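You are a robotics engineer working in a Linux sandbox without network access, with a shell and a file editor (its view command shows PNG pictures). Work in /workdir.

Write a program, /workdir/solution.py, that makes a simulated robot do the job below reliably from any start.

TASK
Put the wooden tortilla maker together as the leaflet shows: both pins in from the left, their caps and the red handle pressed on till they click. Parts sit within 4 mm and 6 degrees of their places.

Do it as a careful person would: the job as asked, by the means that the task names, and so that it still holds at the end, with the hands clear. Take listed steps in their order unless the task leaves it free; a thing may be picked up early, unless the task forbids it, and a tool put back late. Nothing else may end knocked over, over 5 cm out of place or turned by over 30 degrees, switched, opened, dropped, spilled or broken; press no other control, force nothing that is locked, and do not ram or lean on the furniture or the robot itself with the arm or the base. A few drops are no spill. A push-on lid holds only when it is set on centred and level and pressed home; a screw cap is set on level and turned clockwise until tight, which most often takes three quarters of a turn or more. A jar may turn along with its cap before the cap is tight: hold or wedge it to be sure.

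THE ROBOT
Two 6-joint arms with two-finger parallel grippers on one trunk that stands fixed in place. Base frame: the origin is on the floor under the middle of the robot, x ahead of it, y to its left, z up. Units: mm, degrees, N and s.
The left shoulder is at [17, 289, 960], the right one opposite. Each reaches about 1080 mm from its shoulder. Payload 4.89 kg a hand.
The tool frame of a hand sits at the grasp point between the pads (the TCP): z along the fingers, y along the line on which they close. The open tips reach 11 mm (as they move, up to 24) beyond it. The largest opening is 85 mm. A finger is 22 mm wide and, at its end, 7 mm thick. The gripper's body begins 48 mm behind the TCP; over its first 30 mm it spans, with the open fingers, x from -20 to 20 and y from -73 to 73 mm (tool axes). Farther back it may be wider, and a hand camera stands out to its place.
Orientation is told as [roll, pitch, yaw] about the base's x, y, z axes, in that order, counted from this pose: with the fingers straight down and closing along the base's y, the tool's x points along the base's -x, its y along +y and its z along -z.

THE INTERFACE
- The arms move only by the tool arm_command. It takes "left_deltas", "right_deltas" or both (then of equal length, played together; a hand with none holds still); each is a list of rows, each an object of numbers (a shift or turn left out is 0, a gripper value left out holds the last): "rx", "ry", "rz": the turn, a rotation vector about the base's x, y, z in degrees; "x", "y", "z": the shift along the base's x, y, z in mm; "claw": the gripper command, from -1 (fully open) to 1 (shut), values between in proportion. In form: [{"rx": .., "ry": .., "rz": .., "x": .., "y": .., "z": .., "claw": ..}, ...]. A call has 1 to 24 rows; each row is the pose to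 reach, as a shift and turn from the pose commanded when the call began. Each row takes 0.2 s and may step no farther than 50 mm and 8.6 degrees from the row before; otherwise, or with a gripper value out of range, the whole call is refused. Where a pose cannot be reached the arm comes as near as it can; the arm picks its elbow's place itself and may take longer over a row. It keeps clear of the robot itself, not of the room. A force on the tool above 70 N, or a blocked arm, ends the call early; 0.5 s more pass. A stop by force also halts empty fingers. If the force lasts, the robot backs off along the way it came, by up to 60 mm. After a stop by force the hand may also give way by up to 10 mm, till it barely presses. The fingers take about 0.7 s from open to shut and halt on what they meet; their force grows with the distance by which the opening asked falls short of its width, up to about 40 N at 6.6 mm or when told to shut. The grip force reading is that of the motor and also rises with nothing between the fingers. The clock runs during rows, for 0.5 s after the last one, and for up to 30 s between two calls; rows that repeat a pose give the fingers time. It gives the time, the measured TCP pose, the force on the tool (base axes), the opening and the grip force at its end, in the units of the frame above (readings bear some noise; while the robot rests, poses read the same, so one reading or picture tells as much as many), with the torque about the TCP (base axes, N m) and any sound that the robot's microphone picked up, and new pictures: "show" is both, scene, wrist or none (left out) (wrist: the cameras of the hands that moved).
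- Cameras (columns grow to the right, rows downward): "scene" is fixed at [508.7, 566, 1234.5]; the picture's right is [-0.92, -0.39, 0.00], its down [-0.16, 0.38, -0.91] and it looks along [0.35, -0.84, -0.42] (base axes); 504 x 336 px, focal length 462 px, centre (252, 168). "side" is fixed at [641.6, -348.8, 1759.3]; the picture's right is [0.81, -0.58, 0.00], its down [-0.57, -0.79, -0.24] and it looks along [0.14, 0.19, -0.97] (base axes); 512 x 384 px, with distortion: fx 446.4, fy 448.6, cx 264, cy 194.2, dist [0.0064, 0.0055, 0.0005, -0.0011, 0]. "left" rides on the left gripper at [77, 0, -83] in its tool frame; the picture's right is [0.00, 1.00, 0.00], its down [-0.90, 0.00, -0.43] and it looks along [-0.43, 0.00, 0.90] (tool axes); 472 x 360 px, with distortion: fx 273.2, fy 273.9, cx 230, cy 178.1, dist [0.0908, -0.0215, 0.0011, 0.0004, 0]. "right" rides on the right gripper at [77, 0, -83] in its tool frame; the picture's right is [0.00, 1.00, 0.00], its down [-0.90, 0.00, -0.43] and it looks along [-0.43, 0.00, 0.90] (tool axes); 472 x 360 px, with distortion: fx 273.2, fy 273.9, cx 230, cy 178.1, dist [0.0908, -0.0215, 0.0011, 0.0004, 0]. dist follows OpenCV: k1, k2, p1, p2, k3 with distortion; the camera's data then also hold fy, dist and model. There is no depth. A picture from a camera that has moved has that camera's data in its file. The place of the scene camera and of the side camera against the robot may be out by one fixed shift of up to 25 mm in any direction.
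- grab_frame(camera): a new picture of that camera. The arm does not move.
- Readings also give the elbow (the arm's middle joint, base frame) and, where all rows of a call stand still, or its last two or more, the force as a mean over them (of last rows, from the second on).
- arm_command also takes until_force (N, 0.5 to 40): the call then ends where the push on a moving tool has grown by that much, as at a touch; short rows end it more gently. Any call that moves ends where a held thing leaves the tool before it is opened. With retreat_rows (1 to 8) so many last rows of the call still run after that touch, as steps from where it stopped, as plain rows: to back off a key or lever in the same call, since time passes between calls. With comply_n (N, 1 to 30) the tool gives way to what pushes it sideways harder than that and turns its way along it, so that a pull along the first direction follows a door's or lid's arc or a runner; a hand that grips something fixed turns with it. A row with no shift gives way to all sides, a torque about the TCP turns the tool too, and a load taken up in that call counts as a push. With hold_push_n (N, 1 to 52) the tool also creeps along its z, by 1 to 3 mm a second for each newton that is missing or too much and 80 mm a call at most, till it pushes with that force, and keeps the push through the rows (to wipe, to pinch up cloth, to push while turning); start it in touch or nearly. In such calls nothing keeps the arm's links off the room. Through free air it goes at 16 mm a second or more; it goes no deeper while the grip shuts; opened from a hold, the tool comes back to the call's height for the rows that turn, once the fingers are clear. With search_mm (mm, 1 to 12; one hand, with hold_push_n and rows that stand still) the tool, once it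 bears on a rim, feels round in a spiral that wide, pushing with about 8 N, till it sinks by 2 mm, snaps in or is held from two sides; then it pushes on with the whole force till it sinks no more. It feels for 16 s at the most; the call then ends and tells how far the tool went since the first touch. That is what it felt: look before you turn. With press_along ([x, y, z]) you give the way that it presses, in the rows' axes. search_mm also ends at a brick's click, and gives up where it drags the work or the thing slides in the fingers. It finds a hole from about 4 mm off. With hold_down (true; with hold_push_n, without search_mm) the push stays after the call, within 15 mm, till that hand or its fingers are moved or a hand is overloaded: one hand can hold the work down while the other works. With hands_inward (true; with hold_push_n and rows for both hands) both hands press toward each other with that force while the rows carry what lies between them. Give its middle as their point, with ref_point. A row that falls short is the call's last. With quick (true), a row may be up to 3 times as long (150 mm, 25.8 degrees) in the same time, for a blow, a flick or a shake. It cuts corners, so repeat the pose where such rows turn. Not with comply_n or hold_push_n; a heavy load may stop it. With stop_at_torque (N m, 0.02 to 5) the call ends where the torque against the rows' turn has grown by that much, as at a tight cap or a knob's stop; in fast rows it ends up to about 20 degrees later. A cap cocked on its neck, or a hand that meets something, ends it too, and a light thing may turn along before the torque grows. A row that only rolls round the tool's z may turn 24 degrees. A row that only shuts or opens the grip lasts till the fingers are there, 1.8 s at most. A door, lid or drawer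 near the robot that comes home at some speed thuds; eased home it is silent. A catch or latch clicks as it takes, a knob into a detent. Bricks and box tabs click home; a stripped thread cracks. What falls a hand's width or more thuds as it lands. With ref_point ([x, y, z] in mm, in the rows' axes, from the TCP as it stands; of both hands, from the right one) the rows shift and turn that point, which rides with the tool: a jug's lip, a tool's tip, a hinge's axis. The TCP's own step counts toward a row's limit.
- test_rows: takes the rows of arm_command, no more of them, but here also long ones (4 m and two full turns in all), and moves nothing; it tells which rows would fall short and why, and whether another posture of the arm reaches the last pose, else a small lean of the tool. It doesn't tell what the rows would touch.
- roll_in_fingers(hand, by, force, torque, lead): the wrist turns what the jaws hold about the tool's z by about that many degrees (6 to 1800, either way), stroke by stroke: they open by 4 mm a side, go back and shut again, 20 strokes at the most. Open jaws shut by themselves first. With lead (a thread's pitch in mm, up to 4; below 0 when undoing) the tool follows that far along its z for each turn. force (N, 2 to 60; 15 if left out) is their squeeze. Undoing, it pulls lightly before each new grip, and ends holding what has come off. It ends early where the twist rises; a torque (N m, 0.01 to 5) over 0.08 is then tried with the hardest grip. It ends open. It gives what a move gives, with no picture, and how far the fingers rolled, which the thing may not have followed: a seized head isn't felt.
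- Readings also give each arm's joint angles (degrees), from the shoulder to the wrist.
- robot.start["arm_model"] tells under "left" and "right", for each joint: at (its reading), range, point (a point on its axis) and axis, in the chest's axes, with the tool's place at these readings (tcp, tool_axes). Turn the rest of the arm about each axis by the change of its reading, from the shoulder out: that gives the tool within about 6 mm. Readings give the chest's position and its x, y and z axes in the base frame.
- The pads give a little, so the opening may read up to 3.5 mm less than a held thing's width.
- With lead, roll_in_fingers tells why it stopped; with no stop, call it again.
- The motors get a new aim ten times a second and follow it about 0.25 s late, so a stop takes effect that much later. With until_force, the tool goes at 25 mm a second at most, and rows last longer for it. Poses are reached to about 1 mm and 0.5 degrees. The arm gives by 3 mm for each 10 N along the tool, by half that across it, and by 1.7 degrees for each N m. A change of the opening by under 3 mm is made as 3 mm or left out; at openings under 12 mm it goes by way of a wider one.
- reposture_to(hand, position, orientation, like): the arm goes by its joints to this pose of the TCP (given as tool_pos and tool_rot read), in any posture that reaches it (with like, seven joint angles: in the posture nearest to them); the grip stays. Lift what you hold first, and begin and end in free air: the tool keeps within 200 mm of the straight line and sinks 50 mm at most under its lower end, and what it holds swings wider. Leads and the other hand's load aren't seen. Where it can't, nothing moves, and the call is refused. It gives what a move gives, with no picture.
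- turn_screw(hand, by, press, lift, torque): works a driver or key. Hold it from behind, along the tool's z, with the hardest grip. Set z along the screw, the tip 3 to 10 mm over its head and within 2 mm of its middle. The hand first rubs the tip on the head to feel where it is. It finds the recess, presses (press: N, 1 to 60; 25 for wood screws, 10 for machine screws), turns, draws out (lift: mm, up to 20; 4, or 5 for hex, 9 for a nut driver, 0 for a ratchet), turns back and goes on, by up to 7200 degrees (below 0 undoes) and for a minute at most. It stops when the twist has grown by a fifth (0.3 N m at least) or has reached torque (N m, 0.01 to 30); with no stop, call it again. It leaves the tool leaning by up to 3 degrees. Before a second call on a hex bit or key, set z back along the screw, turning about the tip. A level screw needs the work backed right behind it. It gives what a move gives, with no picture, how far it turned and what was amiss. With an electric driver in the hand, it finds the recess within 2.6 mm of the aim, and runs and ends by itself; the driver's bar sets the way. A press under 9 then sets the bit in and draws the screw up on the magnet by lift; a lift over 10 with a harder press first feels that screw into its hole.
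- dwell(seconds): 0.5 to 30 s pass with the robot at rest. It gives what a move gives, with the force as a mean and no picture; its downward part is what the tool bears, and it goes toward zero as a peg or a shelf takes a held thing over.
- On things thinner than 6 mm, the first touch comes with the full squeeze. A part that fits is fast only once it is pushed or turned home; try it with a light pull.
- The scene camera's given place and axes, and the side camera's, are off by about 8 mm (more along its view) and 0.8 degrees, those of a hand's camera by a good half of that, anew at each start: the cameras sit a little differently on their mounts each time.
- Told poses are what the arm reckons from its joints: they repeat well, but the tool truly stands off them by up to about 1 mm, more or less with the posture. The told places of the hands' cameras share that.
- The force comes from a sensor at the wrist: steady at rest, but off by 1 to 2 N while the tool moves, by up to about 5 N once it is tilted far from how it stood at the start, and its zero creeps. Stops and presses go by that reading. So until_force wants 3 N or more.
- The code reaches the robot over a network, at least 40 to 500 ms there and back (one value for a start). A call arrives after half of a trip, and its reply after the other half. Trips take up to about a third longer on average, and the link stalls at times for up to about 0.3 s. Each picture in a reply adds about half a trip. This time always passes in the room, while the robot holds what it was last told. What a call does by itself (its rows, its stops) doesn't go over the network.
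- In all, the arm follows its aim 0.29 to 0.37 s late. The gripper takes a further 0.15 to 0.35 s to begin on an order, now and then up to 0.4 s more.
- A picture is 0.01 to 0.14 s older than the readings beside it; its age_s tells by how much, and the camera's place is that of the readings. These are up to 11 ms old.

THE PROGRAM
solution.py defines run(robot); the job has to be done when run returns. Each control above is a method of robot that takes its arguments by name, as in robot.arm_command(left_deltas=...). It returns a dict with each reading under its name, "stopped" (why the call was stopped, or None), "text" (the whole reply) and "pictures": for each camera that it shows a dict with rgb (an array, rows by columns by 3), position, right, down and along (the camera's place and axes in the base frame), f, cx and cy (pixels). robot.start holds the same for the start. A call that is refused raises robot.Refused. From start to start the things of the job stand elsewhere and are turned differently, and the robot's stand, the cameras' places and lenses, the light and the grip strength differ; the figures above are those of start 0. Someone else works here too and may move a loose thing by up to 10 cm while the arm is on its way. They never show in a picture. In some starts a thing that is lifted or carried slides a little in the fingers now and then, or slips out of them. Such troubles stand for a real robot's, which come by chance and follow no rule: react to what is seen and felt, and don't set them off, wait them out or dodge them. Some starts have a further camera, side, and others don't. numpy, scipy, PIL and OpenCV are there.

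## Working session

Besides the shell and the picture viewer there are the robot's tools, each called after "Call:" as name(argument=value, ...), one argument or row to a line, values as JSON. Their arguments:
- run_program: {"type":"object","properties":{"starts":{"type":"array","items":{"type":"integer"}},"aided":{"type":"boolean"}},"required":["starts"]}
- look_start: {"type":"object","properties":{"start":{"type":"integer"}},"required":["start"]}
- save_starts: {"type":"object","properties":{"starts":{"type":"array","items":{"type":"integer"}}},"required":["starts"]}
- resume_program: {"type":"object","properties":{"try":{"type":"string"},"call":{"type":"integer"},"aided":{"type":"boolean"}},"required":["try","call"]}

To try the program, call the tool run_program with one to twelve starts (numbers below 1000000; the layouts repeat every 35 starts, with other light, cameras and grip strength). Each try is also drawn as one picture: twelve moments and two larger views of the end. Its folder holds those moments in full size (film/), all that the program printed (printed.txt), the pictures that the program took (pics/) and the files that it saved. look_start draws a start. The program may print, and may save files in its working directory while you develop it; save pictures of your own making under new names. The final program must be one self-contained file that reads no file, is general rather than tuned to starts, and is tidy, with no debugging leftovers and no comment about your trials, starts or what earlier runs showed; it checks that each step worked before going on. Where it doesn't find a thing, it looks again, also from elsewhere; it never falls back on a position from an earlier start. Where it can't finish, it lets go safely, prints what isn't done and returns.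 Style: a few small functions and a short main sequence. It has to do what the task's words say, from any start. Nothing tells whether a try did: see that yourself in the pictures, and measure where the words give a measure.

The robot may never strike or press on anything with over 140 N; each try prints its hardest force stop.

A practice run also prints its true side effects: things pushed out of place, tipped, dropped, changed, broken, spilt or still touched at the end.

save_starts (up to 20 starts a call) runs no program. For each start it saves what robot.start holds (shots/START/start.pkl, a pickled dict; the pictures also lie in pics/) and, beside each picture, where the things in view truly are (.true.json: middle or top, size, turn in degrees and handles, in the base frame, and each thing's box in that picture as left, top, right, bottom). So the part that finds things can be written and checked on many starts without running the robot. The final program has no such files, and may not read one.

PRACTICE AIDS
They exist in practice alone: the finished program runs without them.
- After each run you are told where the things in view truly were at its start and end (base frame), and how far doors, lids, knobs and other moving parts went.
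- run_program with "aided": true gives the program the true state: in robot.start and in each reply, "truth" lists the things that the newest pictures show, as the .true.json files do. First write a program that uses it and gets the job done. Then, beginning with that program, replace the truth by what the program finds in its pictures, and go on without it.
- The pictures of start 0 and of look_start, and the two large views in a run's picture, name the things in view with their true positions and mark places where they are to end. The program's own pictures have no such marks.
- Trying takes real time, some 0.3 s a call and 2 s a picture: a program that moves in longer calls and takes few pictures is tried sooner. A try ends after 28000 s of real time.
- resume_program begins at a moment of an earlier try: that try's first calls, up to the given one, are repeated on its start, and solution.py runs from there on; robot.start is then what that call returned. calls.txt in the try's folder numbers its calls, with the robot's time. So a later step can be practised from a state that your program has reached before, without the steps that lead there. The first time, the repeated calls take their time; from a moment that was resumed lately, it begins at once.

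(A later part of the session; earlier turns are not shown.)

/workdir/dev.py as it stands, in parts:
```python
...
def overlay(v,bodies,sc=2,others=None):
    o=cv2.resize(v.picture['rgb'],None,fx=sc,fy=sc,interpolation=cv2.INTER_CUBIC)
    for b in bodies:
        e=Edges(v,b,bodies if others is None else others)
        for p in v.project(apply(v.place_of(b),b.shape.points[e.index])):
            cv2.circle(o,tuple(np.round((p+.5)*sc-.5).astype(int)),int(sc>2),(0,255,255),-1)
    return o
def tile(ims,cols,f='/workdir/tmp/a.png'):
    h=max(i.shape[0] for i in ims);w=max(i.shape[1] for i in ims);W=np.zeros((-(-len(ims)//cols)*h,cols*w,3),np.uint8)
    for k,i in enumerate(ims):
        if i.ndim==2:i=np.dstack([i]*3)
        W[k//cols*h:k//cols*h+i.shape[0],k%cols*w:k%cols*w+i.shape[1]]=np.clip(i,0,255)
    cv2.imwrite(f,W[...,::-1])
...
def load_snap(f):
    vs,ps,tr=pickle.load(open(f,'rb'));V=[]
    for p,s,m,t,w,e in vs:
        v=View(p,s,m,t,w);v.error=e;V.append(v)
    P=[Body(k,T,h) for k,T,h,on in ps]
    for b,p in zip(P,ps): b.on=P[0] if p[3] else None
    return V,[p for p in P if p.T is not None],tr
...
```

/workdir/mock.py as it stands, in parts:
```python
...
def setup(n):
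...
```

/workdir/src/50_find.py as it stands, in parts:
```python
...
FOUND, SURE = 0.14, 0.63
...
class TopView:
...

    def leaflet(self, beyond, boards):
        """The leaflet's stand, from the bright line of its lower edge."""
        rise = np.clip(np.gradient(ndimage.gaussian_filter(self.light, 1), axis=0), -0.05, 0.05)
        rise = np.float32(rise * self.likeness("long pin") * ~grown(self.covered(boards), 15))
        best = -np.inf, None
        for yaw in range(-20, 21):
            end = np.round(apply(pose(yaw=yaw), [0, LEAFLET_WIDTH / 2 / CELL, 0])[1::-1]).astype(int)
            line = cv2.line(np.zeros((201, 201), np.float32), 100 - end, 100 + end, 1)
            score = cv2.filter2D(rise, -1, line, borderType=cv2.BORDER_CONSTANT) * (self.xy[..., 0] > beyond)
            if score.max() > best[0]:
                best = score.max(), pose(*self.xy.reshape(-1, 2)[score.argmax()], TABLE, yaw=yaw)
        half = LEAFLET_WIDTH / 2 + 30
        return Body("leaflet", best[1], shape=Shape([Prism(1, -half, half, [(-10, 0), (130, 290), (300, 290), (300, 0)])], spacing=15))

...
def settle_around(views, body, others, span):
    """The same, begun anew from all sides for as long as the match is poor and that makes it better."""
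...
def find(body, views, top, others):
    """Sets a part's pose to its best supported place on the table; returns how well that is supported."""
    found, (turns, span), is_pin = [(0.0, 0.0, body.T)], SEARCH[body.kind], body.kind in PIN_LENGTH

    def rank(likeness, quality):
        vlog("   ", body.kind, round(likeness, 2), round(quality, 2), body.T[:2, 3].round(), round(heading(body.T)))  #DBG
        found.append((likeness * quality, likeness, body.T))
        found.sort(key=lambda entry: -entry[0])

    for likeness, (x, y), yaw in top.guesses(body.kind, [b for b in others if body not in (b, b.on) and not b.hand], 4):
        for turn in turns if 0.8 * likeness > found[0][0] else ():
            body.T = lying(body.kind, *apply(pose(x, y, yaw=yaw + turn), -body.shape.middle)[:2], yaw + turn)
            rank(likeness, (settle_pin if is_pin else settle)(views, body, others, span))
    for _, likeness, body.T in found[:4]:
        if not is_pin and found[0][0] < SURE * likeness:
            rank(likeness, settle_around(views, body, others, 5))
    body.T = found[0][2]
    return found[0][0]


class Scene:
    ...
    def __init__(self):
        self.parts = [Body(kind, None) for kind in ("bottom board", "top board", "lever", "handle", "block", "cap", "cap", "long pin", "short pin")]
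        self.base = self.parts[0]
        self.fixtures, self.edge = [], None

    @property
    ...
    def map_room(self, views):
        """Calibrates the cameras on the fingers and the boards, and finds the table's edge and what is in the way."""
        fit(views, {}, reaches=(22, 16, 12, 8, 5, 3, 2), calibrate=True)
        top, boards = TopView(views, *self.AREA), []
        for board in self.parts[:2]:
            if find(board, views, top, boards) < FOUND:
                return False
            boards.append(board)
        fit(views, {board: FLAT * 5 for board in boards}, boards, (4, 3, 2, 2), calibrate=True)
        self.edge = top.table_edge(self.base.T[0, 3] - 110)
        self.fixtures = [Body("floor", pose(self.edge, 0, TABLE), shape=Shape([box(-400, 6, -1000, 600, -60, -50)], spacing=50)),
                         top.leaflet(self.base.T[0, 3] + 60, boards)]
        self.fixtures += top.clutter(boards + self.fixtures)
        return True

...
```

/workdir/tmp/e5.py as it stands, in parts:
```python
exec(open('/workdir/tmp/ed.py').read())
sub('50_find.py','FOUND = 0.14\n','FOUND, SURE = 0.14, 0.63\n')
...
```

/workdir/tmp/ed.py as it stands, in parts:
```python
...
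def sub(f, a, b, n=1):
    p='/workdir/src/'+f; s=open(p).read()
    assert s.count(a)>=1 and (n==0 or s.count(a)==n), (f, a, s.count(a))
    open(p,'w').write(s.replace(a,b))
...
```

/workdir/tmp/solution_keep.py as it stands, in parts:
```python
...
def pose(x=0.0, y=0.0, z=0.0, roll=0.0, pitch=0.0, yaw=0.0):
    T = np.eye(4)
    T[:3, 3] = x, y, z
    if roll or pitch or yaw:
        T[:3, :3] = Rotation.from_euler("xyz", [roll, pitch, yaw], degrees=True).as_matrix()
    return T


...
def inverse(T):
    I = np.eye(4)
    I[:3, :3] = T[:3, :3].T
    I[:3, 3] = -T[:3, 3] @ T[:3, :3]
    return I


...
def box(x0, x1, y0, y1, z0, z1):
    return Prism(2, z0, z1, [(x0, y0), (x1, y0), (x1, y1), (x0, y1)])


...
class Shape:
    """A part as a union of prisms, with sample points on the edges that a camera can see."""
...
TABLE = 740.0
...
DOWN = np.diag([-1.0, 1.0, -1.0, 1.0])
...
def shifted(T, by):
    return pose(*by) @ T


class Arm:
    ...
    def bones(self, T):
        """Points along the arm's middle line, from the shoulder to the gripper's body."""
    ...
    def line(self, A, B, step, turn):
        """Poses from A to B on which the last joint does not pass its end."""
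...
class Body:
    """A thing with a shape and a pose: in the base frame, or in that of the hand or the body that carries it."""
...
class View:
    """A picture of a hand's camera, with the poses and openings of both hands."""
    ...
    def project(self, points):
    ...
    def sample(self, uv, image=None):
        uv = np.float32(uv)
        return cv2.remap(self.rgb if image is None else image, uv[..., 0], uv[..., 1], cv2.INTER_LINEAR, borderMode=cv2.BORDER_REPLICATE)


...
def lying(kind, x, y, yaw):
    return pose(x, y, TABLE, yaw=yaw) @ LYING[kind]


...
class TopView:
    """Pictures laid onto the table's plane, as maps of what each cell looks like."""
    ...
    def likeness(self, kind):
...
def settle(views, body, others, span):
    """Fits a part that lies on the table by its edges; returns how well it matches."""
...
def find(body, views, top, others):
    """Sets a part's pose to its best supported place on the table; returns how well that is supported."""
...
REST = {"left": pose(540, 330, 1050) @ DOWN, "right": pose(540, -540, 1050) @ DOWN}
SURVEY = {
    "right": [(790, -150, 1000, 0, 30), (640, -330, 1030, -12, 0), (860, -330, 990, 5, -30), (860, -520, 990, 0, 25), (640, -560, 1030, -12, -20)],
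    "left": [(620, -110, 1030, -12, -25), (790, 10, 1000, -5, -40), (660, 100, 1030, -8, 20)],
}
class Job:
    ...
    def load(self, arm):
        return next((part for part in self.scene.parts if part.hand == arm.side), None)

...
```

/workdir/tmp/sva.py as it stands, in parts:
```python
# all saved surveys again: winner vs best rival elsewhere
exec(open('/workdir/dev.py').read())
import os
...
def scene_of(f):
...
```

View /workdir/tmp/a.png

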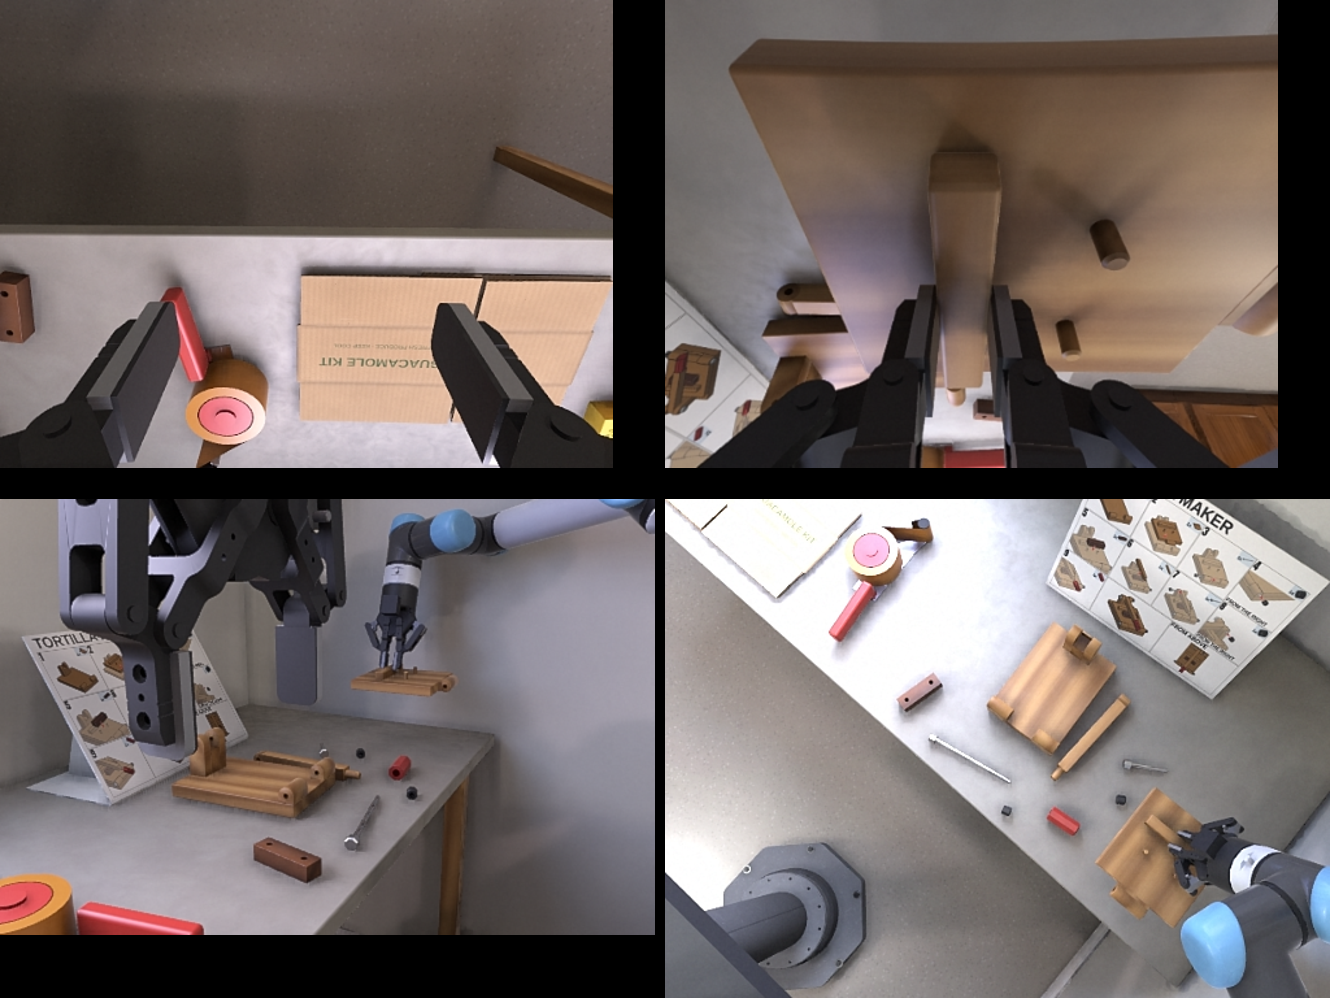

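```bash
cd /workdir && cat dev.py && cat > tmp/wall.py <<'EOF'
import sys;sys.argv=sys.argv[:1]
exec(open('/workdir/mock.py').read())
job=setup(1)
for f in ('003','008','011','016','019'):
    v,_,_=pickle.load(open(f'runs/030_start71/s{f}_seek.pkl','rb'))
    T=v[0][3]['right'];b=job.right.bones(T);print(T[:3,3],b[::5].round().tolist(), b[:,1].min())
for x,y,z,p,yw in SURVEY['right']:
    for s in [(0,0,0),(-40,50,-40),(-20,-50,-60)]:
        T=shifted(pose(x,y,z,0,p,yw)@DOWN,s);print((x,y),s,job.right.bones(T)[:,1].min().round())
print(job.right.bones(REST['right'])[:,1].min())
# lowest y reached in all snaps, per layout
import os
low={}
for f in glob.glob('runs/02[5-9]_start*/s*.pkl')+glob.glob('runs/030_start*/s*.pkl'):
    n=int(f.split('start')[1].split('/')[0])%35
    if 'survey' in f: continue
    v,_,_=pickle.load(open(f,'rb'))
    for w in v: low[n]=min(low.get(n,0),job.right.bones(w[3]['right'])[:,1].min().round())
print(sorted(low.items()))
print([ (n,pickle.load(open(f'shots/{n}/start.pkl','rb'))['right_tool_pos']) for n in range(35)])
EOF
timeout 500 python3 tmp/wall.py
```

```text
import glob,pickle,sys,time,json
for _f in sorted(glob.glob('/workdir/src/[1-8]*.py')): exec(compile(open(_f).read(),_f,'exec'))
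NAMES={'bottom board':'bottom board','top board':'top board','pressure block':'block','wooden lever':'lever','long pin':'long pin','short pin':'short pin','pin cap':'cap','lever handle':'handle'}
def true_bodies(things):
    out=[]
    for t in things:
        k=NAMES.get(t['name'])
        if not k: continue
        x,y,z=t['centre'];w=t['yaw']
        if k=='bottom board':T=pose(x,y,740,yaw=w+90)
        elif k=='top board':T=pose(x,y,740,yaw=w+90)@pose(-82.5)
        elif k=='block':T=pose(x,y,740,yaw=w+90)
        elif k=='lever':T=pose(x,y,752,yaw=w+90)@pose(100)
        elif k=='long pin':T=pose(x,y,746.7,0,1.7,w+180)@pose(-79)
        elif k=='short pin':T=pose(x,y,747,0,3.8,w+180)@pose(-31)
        else:T=pose(x,y,z,yaw=w-90)
        out.append(Body(k,T))
    return out
def load_survey(d):
    M={'left':np.zeros(6),'right':np.zeros(6)};V=[]
    for s,p,r,t in pickle.load(open(d+'/survey.pkl','rb')):
        V.append(View(p,s,M[s],{a:pose(*r[a+'_tool_pos'],*r[a+'_tool_rot'])@DOWN for a in M},{a:r[a+'_gripper_width'] for a in M}))
    n=int(d.split('start')[1])
    return V,true_bodies(json.load(open(f'/workdir/shots/{n%35}/pics/000_scene.true.json'))['things'])
def overlay(v,bodies,sc=2,others=None):
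    o=cv2.resize(v.picture['rgb'],None,fx=sc,fy=sc,interpolation=cv2.INTER_CUBIC)
    for b in bodies:
        e=Edges(v,b,bodies if others is None else others)
        for p in v.project(apply(v.place_of(b),b.shape.points[e.index])):
            cv2.circle(o,tuple(np.round((p+.5)*sc-.5).astype(int)),int(sc>2),(0,255,255),-1)
    return o
def tile(ims,cols,f='/workdir/tmp/a.png'):
    h=max(i.shape[0] for i in ims);w=max(i.shape[1] for i in ims);W=np.zeros((-(-len(ims)//cols)*h,cols*w,3),np.uint8)
    for k,i in enumerate(ims):
        if i.ndim==2:i=np.dstack([i]*3)
        W[k//cols*h:k//cols*h+i.shape[0],k%cols*w:k%cols*w+i.shape[1]]=np.clip(i,0,255)
    cv2.imwrite(f,W[...,::-1])
def log(*a):
    if VERB: print(*a)
VERB=False
def err(b,B):
    t=min((t for t in B if t.kind==b.kind),key=lambda t:norm(t.T[:3,3]-b.T[:3,3]))
    d=apply(b.T,b.shape.middle)-apply(t.T,t.shape.middle);a=wrap(heading(b.T)-heading(t.T))
    if b.kind in('block','cap','handle'):a=wrap(2*a)/2
    return f'{d[0]:.1f},{d[1]:.1f},{a:.0f}'
vlog=log
def truth_error(p):return ''
def survey(n):
    V,B=load_survey(f'/workdir/runs/007_start{n}')
    st=pickle.load(open(f'/workdir/shots/{n}/start.pkl','rb'))
    for v in V:
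        s=v.side;C=inverse(pose(*st[s+'_tool_pos'],*st[s+'_tool_rot'])@DOWN)@View(st['pictures'][s],s,0,{},{}).told;v.tools[s]=v.told@inverse(C)
    return V,B
np.set_printoptions(precision=2, suppress=True, linewidth=200)
def delta(A, B): M = inverse(A) @ B; return "(" + " ".join(f"{v:.1f}" for v in M[:3, 3]) + " | " + " ".join(f"{v:.1f}" for v in turn_between(np.eye(4), M)) + ")"
def load_snap(f):
    vs,ps,tr=pickle.load(open(f,'rb'));V=[]
    for p,s,m,t,w,e in vs:
        v=View(p,s,m,t,w);v.error=e;V.append(v)
    P=[Body(k,T,h) for k,T,h,on in ps]
    for b,p in zip(P,ps): b.on=P[0] if p[3] else None
    return V,[p for p in P if p.T is not None],tr
def pic_views(run,names,mounts=None):
    st=pickle.load(open('/workdir/shots/0/start.pkl','rb'));V=[]
    M=mounts or {'left':np.zeros(6),'right':np.zeros(6)}
    for n in names:
        p=json.load(open(f'/workdir/runs/{run}/pics/{n}.json'));p['rgb']=cv2.imread(f'/workdir/runs/{run}/pics/{n}.png')[...,::-1];s=n.split('_')[1]
        C=inverse(pose(*st[s+'_tool_pos'],*st[s+'_tool_rot'])@DOWN)@View(st['pictures'][s],s,0,{},{}).told
        v=View(p,s,M[s],dict(REST),{a:85 for a in M});v.tools[s]=v.told@inverse(C);V.append(v)
    return V
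def surveys(run):
    import os,re
    N=sorted((f[:-5] for f in os.listdir(f'/workdir/runs/{run}/pics') if f.endswith('.json') and not f.startswith('000') and 'true' not in f),key=lambda n:int(n.split('_')[0]))
    return [N[m.start():m.end()] for m in re.finditer('rrrrrlll',''.join(n.split('_')[1][0] for n in N))]
[ 832.5 -578.   926.5] [[328.0, -554.0, 1238.0], [508.0, -644.0, 1205.0], [688.0, -734.0, 1172.0], [748.0, -615.0, 1172.0], [836.0, -659.0, 1155.0]] -734.4296181650978
[ 832.6 -578.3  926.6] [[325.0, -553.0, 1241.0], [505.0, -644.0, 1206.0], [685.0, -734.0, 1171.0], [745.0, -614.0, 1171.0], [833.0, -659.0, 1155.0]] -734.0709041513086
[ 831.4 -603.2  897.9] [[329.0, -552.0, 1238.0], [508.0, -639.0, 1192.0], [687.0, -726.0, 1145.0], [746.0, -606.0, 1145.0], [835.0, -650.0, 1135.0]] -726.3345836661097
[ 832.7 -578.9  925.5] [[327.0, -554.0, 1239.0], [507.0, -644.0, 1205.0], [687.0, -734.0, 1170.0], [747.0, -614.0, 1170.0], [835.0, -658.0, 1154.0]] -734.04269218871
[ 830.4 -617.5  919.6] [[323.0, -553.0, 1243.0], [503.0, -643.0, 1204.0], [682.0, -734.0, 1166.0], [742.0, -614.0, 1166.0], [831.0, -659.0, 1158.0]] -733.8459403367514
(790, -150) (0, 0, 0) -373.0
(790, -150) (-40, 50, -40) -357.0
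(790, -150) (-20, -50, -60) -392.0
(640, -330) (0, 0, 0) -455.0
(640, -330) (-40, 50, -40) -420.0
(640, -330) (-20, -50, -60) -493.0
(860, -330) (0, 0, 0) -468.0
(860, -330) (-40, 50, -40) -424.0
(860, -330) (-20, -50, -60) -510.0
(860, -520) (0, 0, 0) -620.0
(860, -520) (-40, 50, -40) -576.0
(860, -520) (-20, -50, -60) -660.0
(640, -560) (0, 0, 0) -617.0
(640, -560) (-40, 50, -40) -575.0
(640, -560) (-20, -50, -60) -652.0
-606.6921434267355
[(0, np.float64(-687.0)), (1, np.float64(-734.0)), (2, np.float64(-715.0)), (3, np.float64(-686.0)), (4, np.float64(-719.0)), (5, np.float64(-762.0)), (6, np.float64(-608.0)), (7, np.float64(-686.0)), (8, np.float64(-655.0)), (9, np.float64(-734.0)), (10, np.float64(-721.0)), (11, np.float64(-717.0)), (12, np.float64(-619.0)), (13, np.float64(-691.0)), (15, np.float64(-719.0)), (16, np.float64(-712.0)), (17, np.float64(-709.0)), (18, np.float64(-681.0)), (19, np.float64(-750.0)), (20, np.float64(-301.0)), (21, np.float64(-637.0)), (22, np.float64(-641.0)), (23, np.float64(-764.0)), (24, np.float64(-663.0)), (25, np.float64(-651.0)), (26, np.float64(-686.0)), (27, np.float64(-620.0)), (28, np.float64(-668.0)), (29, np.float64(-674.0)), (30, np.float64(-777.0)), (31, np.float64(-677.0)), (32, np.float64(-713.0)), (33, np.float64(-670.0)), (34, np.float64(-647.0))]
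[(0, [483.7, -453.0, 997.8]), (1, [583.8, -475.9, 1012.2]), (2, [475.5, -388.6, 1099.4]), (3, [554.0, -453.4, 1036.2]), (4, [518.7, -445.3, 1041.2]), (5, [549.3, -490.6, 1019.8]), (6, [622.2, -471.5, 1029.1]), (7, [490.4, -376.5, 1094.0]), (8, [492.8, -472.0, 1038.2]), (9, [482.7, -521.6, 1003.6]), (10, [494.6, -525.9, 993.8]), (11, [528.8, -479.1, 1062.8]), (12, [610.2, -471.1, 1079.5]), (13, [532.9, -460.0, 1100.0]), (14, [485.4, -352.7, 1022.5]), (15, [586.0, -483.4, 1100.8]), (16, [510.6, -440.8, 1021.0]), (17, [619.1, -454.1, 998.0]), (18, [559.0, -380.0, 1033.3]), (19, [542.0, -442.3, 1042.9]), (20, [551.5, -558.6, 1029.6]), (21, [549.0, -445.1, 1028.8]), (22, [458.5, -458.2, 1086.8]), (23, [508.2, -504.8, 1027.5]), (24, [508.6, -441.2, 1053.4]), (25, [655.4, -448.9, 1093.4]), (26, [572.7, -414.0, 1094.9]), (27, [445.5, -448.3, 1031.0]), (28, [629.5, -469.9, 995.5]), (29, [622.2, -432.2, 1015.2]), (30, [460.3, -493.9, 1062.7]), (31, [522.2, -452.1, 1015.7]), (32, [558.7, -512.0, 1007.7]), (33, [487.8, -458.4, 1021.1]), (34, [606.3, -511.8, 1070.7])]
```

```bash
cd /workdir && cat > tmp/wall2.py <<'EOF'
exec(open('/workdir/dev.py').read())
ims=[]
X,Y=np.meshgrid(np.arange(900,500,-3.),np.arange(-550,-1150,-3.),indexing='ij')
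P=np.stack([X,Y,0*X+740],-1)
done={}
for f in sorted(glob.glob('runs/02[5-9]_start*/s001_survey.pkl')+glob.glob('runs/030_start*/s001_survey.pkl')):
    done[int(f.split('start')[1].split('/')[0])%35]=f
for n in range(35):
    if n in done: v=load_snap(done[n])[0][4]
    else:
        st=pickle.load(open(f'shots/{n}/start.pkl','rb'));v=View(st['pictures']['right'],'right',np.zeros(6),{},{})
    im=v.sample(v.project(P));im=np.uint8(np.clip(im*130/im.mean(),0,255)).copy()
    for y in range(-600,-1150,-100):
        cv2.line(im,(int((-550-y)/3),0),(int((-550-y)/3),12 if y!=-800 else 30),(255,255,0),1)
    cv2.putText(im,str(n),(3,125),0,0.5,(0,255,0),1);im[:,-2:]=0;im[-2:]=0
    ims.append(im)
tile(ims,6)
EOF
timeout 500 python3 tmp/wall2.py
```

```text
(no output)
```

View /workdir/tmp/a.png

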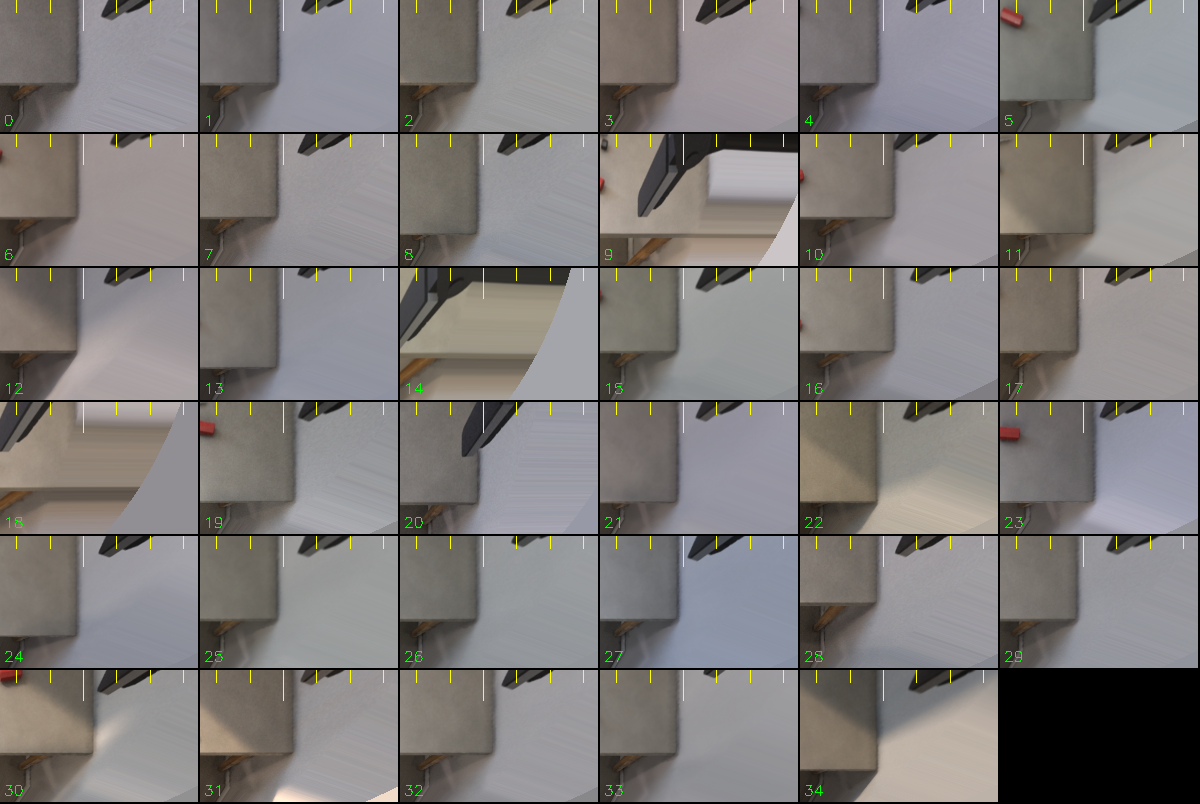

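```bash
cd /workdir && cp -r src tmp/src_ctx8_start && cat > tmp/t1.py <<'EOF'
import sys
sys.argv=sys.argv[:1]
__name__='x'
exec(open('/workdir/tmp/sva.py').read())
def vlog(*a): print(*a)
for f in ['004','006','009']:
    sc,V=scene_of(f'runs/030_start71/s{f}_survey.pkl')
    top=TopView(V,*sc.AREA)
    for p in sc.parts[1:]: p.T=None
    print(find(sc.parts[1],V,top,sc.bodies))
    b=sc.parts[1];b.T=lying(b.kind,927,81,-83.5);print('true',settle(V,b,sc.bodies,3),b.T[:2,3])
    if f=='004': tile([overlay(v,[b],1) for v in V]+[top.likeness('top board')*255],3)
EOF
timeout 500 python3 tmp/t1.py
```

```text
    top board 0.65 0.35 [844. -26.] 6
    top board 0.65 0.47 [ 948. -109.] 96
    top board 0.65 0.21 [1009.   -7.] -169
    top board 0.65 0.2 [876.  57.] -69
    top board 0.65 0.48 [ 948. -109.] 96
    top board 0.65 0.34 [844. -25.] 6
    top board 0.65 0.42 [1034.   -5.] -174
    top board 0.65 0.22 [876.  61.] -69
0.307508903619548
true 0.844658808886552 [926.61  80.89]
    top board 0.4 0.31 [844. -26.] 6
    top board 0.4 0.43 [ 947. -109.] 96
    top board 0.4 0.31 [1009.   -7.] -173
    top board 0.4 0.83 [927.  81.] -84
0.3326145306360489
true 0.8263612245936864 [926.83  80.86]
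    top board 0.55 0.33 [843. -27.] 7
    top board 0.55 0.43 [ 947. -109.] 96
    top board 0.55 0.33 [1013.   -7.] -173
    top board 0.55 0.82 [926.  80.] -84
0.44857127386754353
true 0.8182443156741229 [925.65  80.43]
```

View /workdir/tmp/a.png

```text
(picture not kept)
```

```bash
cd /workdir && cat tmp/ed.py && cat > tmp/e1.py <<'EOF'
exec(open('/workdir/tmp/ed.py').read())
sub('src/50_find.py','''    for _, likeness, body.T in found[:4]:
        if not is_pin and found[0][0] < SURE * likeness:
            rank(likeness, settle_around(views, body, others, 5))
''','''    centre = pose(*body.shape.prisms[0].corners.mean(0))
    for (_, likeness, T), turn in [(found[0], turn) for turn in turns[1:]] + [(entry, 0) for entry in found[:4]]:
        if not is_pin and found[0][0] < SURE * likeness:
            body.T = T @ centre @ pose(yaw=turn) @ inverse(centre)
            rank(likeness, settle_around(views, body, others, 5))
''')
sub('src/50_find.py','''    def leaflet(self, beyond, boards):''','''    def table_end(self):
        """Where the table meets the wall: the strongest line along the map."""
        return self.xy[0, np.argmax(np.median(self.detail, axis=0)), 1]

    def leaflet(self, beyond, boards):''')
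sub('src/50_find.py','''        self.fixtures, self.edge = [], None
''','''        self.fixtures, self.edge, self.wall = [], None, -np.inf
''')
sub('src/50_find.py','''        self.fixtures = [Body("floor", pose(self.edge, 0, TABLE), shape=Shape([box(-400, 6, -1000, 600, -60, -50)], spacing=50)),
''','''        self.wall = TopView(views, (self.edge + 20, -950), (self.edge + 200, -700)).table_end()
        self.fixtures = [Body("floor", pose(self.edge, 0, TABLE), shape=Shape([box(-400, 6, -1000, 600, -60, -50)], spacing=50)),
                         Body("wall", pose(0, self.wall, TABLE), shape=Shape([box(300, 1300, -50, 0, 0, 600)], spacing=200)),
''')
EOF
python3 tmp/e1.py && timeout 300 python3 tmp/t1.py | grep -v "^ " && cat > tmp/wall3.py <<'EOF'
exec(open('/workdir/dev.py').read())
import os
out=[]
for f in sorted(glob.glob('runs/02[5-9]_start*/s001_survey.pkl')+glob.glob('runs/030_start*/s001_survey.pkl')):
    cp=sorted(glob.glob(os.path.dirname(f)+'/cp_[1-9].pkl'))
    if not cp: continue
    edge=pickle.load(open(cp[0],'rb'))[2][0][1][0,3];V=load_snap(f)[0]
    t=TopView(V,(edge+20,-950),(edge+200,-700));m=np.median(t.detail,axis=0);k=m.argmax();r=m.copy();r[max(0,k-8):k+9]=0
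    out.append((int(f.split('start')[1].split('/')[0])%35,float(t.table_end()),round(float(m[k]),3),round(float(r.max()),3)))
print(sorted(out))
EOF
timeout 500 python3 tmp/wall3.py
```

```text
import sys
def sub(f, a, b, n=1):
    p='/workdir/src/'+f; s=open(p).read()
    assert s.count(a)>=1 and (n==0 or s.count(a)==n), (f, a, s.count(a))
    open(p,'w').write(s.replace(a,b))
def repl(f,start,end,new):
    p='/workdir/src/'+f;s=open(p).read();a=s.index(start);b=s.index(end,a+1) if end else len(s);open(p,'w').write(s[:a]+new+s[b:])Traceback (most recent call last):
  File "/workdir/tmp/e1.py", line 2, in <module>
    sub('src/50_find.py','''    for _, likeness, body.T in found[:4]:
    ~~~^^^^^^^^^^^^^^^^^^^^^^^^^^^^^^^^^^^^^^^^^^^^^^^^^^^^^^^^^^^^^^
            if not is_pin and found[0][0] < SURE * likeness:
            ^^^^^^^^^^^^^^^^^^^^^^^^^^^^^^^^^^^^^^^^^^^^^^^^
    ...<5 lines>...
                rank(likeness, settle_around(views, body, others, 5))
                ^^^^^^^^^^^^^^^^^^^^^^^^^^^^^^^^^^^^^^^^^^^^^^^^^^^^^
    ''')
    ^^^^
  File "<string>", line 3, in sub
FileNotFoundError: [Errno 2] No such file or directory: '/workdir/src/src/50_find.py'
python3.13: can't open file '/workdir/tmp/wall3.py': [Errno 2] No such file or directory
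```

```bash
cd /workdir && sed -i "s#'src/#'#" tmp/e1.py && python3 tmp/e1.py && timeout 300 python3 tmp/t1.py | grep -v "^ " ; cat > tmp/wall3.py <<'EOF'
exec(open('/workdir/dev.py').read())
import os
out=[]
for f in sorted(glob.glob('runs/02[5-9]_start*/s001_survey.pkl')+glob.glob('runs/030_start*/s001_survey.pkl')):
    cp=sorted(glob.glob(os.path.dirname(f)+'/cp_[1-9].pkl'))
    if not cp: continue
    edge=pickle.load(open(cp[0],'rb'))[2][0][1][0,3];V=load_snap(f)[0]
    t=TopView(V,(edge+20,-950),(edge+200,-700));m=np.median(t.detail,axis=0);k=m.argmax();r=m.copy();r[max(0,k-8):k+9]=0
    out.append((int(f.split('start')[1].split('/')[0])%35,float(t.table_end()),round(float(m[k]),3),round(float(r.max()),3)))
print(sorted(out))
EOF
timeout 500 python3 tmp/wall3.py
```

```text
0.5458021696361215
true 0.844658808886552 [926.61  80.89]
0.3326145306360489
true 0.8263612245936864 [926.83  80.86]
0.44857127386754353
true 0.8182443156741229 [925.65  80.43]
[(0, -775.0, 0.068, 0.003), (1, -775.0, 0.081, 0.006), (2, -772.5, 0.051, 0.003), (2, -770.0, 0.03, 0.008), (2, -770.0, 0.032, 0.008), (3, -775.0, 0.086, 0.003), (3, -772.5, 0.064, 0.005), (4, -775.0, 0.074, 0.003), (4, -772.5, 0.054, 0.006), (5, -820.0, 0.038, 0.006), (6, -772.5, 0.044, 0.005), (6, -772.5, 0.047, 0.005), (7, -772.5, 0.067, 0.003), (8, -772.5, 0.043, 0.004), (10, -822.5, 0.044, 0.005), (11, -817.5, 0.033, 0.007), (12, -770.0, 0.036, 0.011), (13, -775.0, 0.043, 0.005), (15, -775.0, 0.053, 0.004), (16, -822.5, 0.039, 0.003), (17, -775.0, 0.075, 0.003), (19, -822.5, 0.034, 0.002), (21, -775.0, 0.056, 0.004), (21, -775.0, 0.057, 0.004), (22, -770.0, 0.028, 0.007), (23, -822.5, 0.039, 0.004), (24, -772.5, 0.035, 0.005), (25, -772.5, 0.047, 0.007), (25, -772.5, 0.05, 0.007), (26, -770.0, 0.036, 0.009), (27,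 -775.0, 0.067, 0.007), (28, -772.5, 0.038, 0.005), (28, -772.5, 0.039, 0.005), (29, -772.5, 0.048, 0.004), (30, -820.0, 0.035, 0.006), (30, -820.0, 0.036, 0.006), (31, -817.5, 0.032, 0.006), (32, -820.0, 0.033, 0.004), (32, -820.0, 0.033, 0.004), (33, -772.5, 0.043, 0.007), (34, -772.5, 0.037, 0.006)]
```

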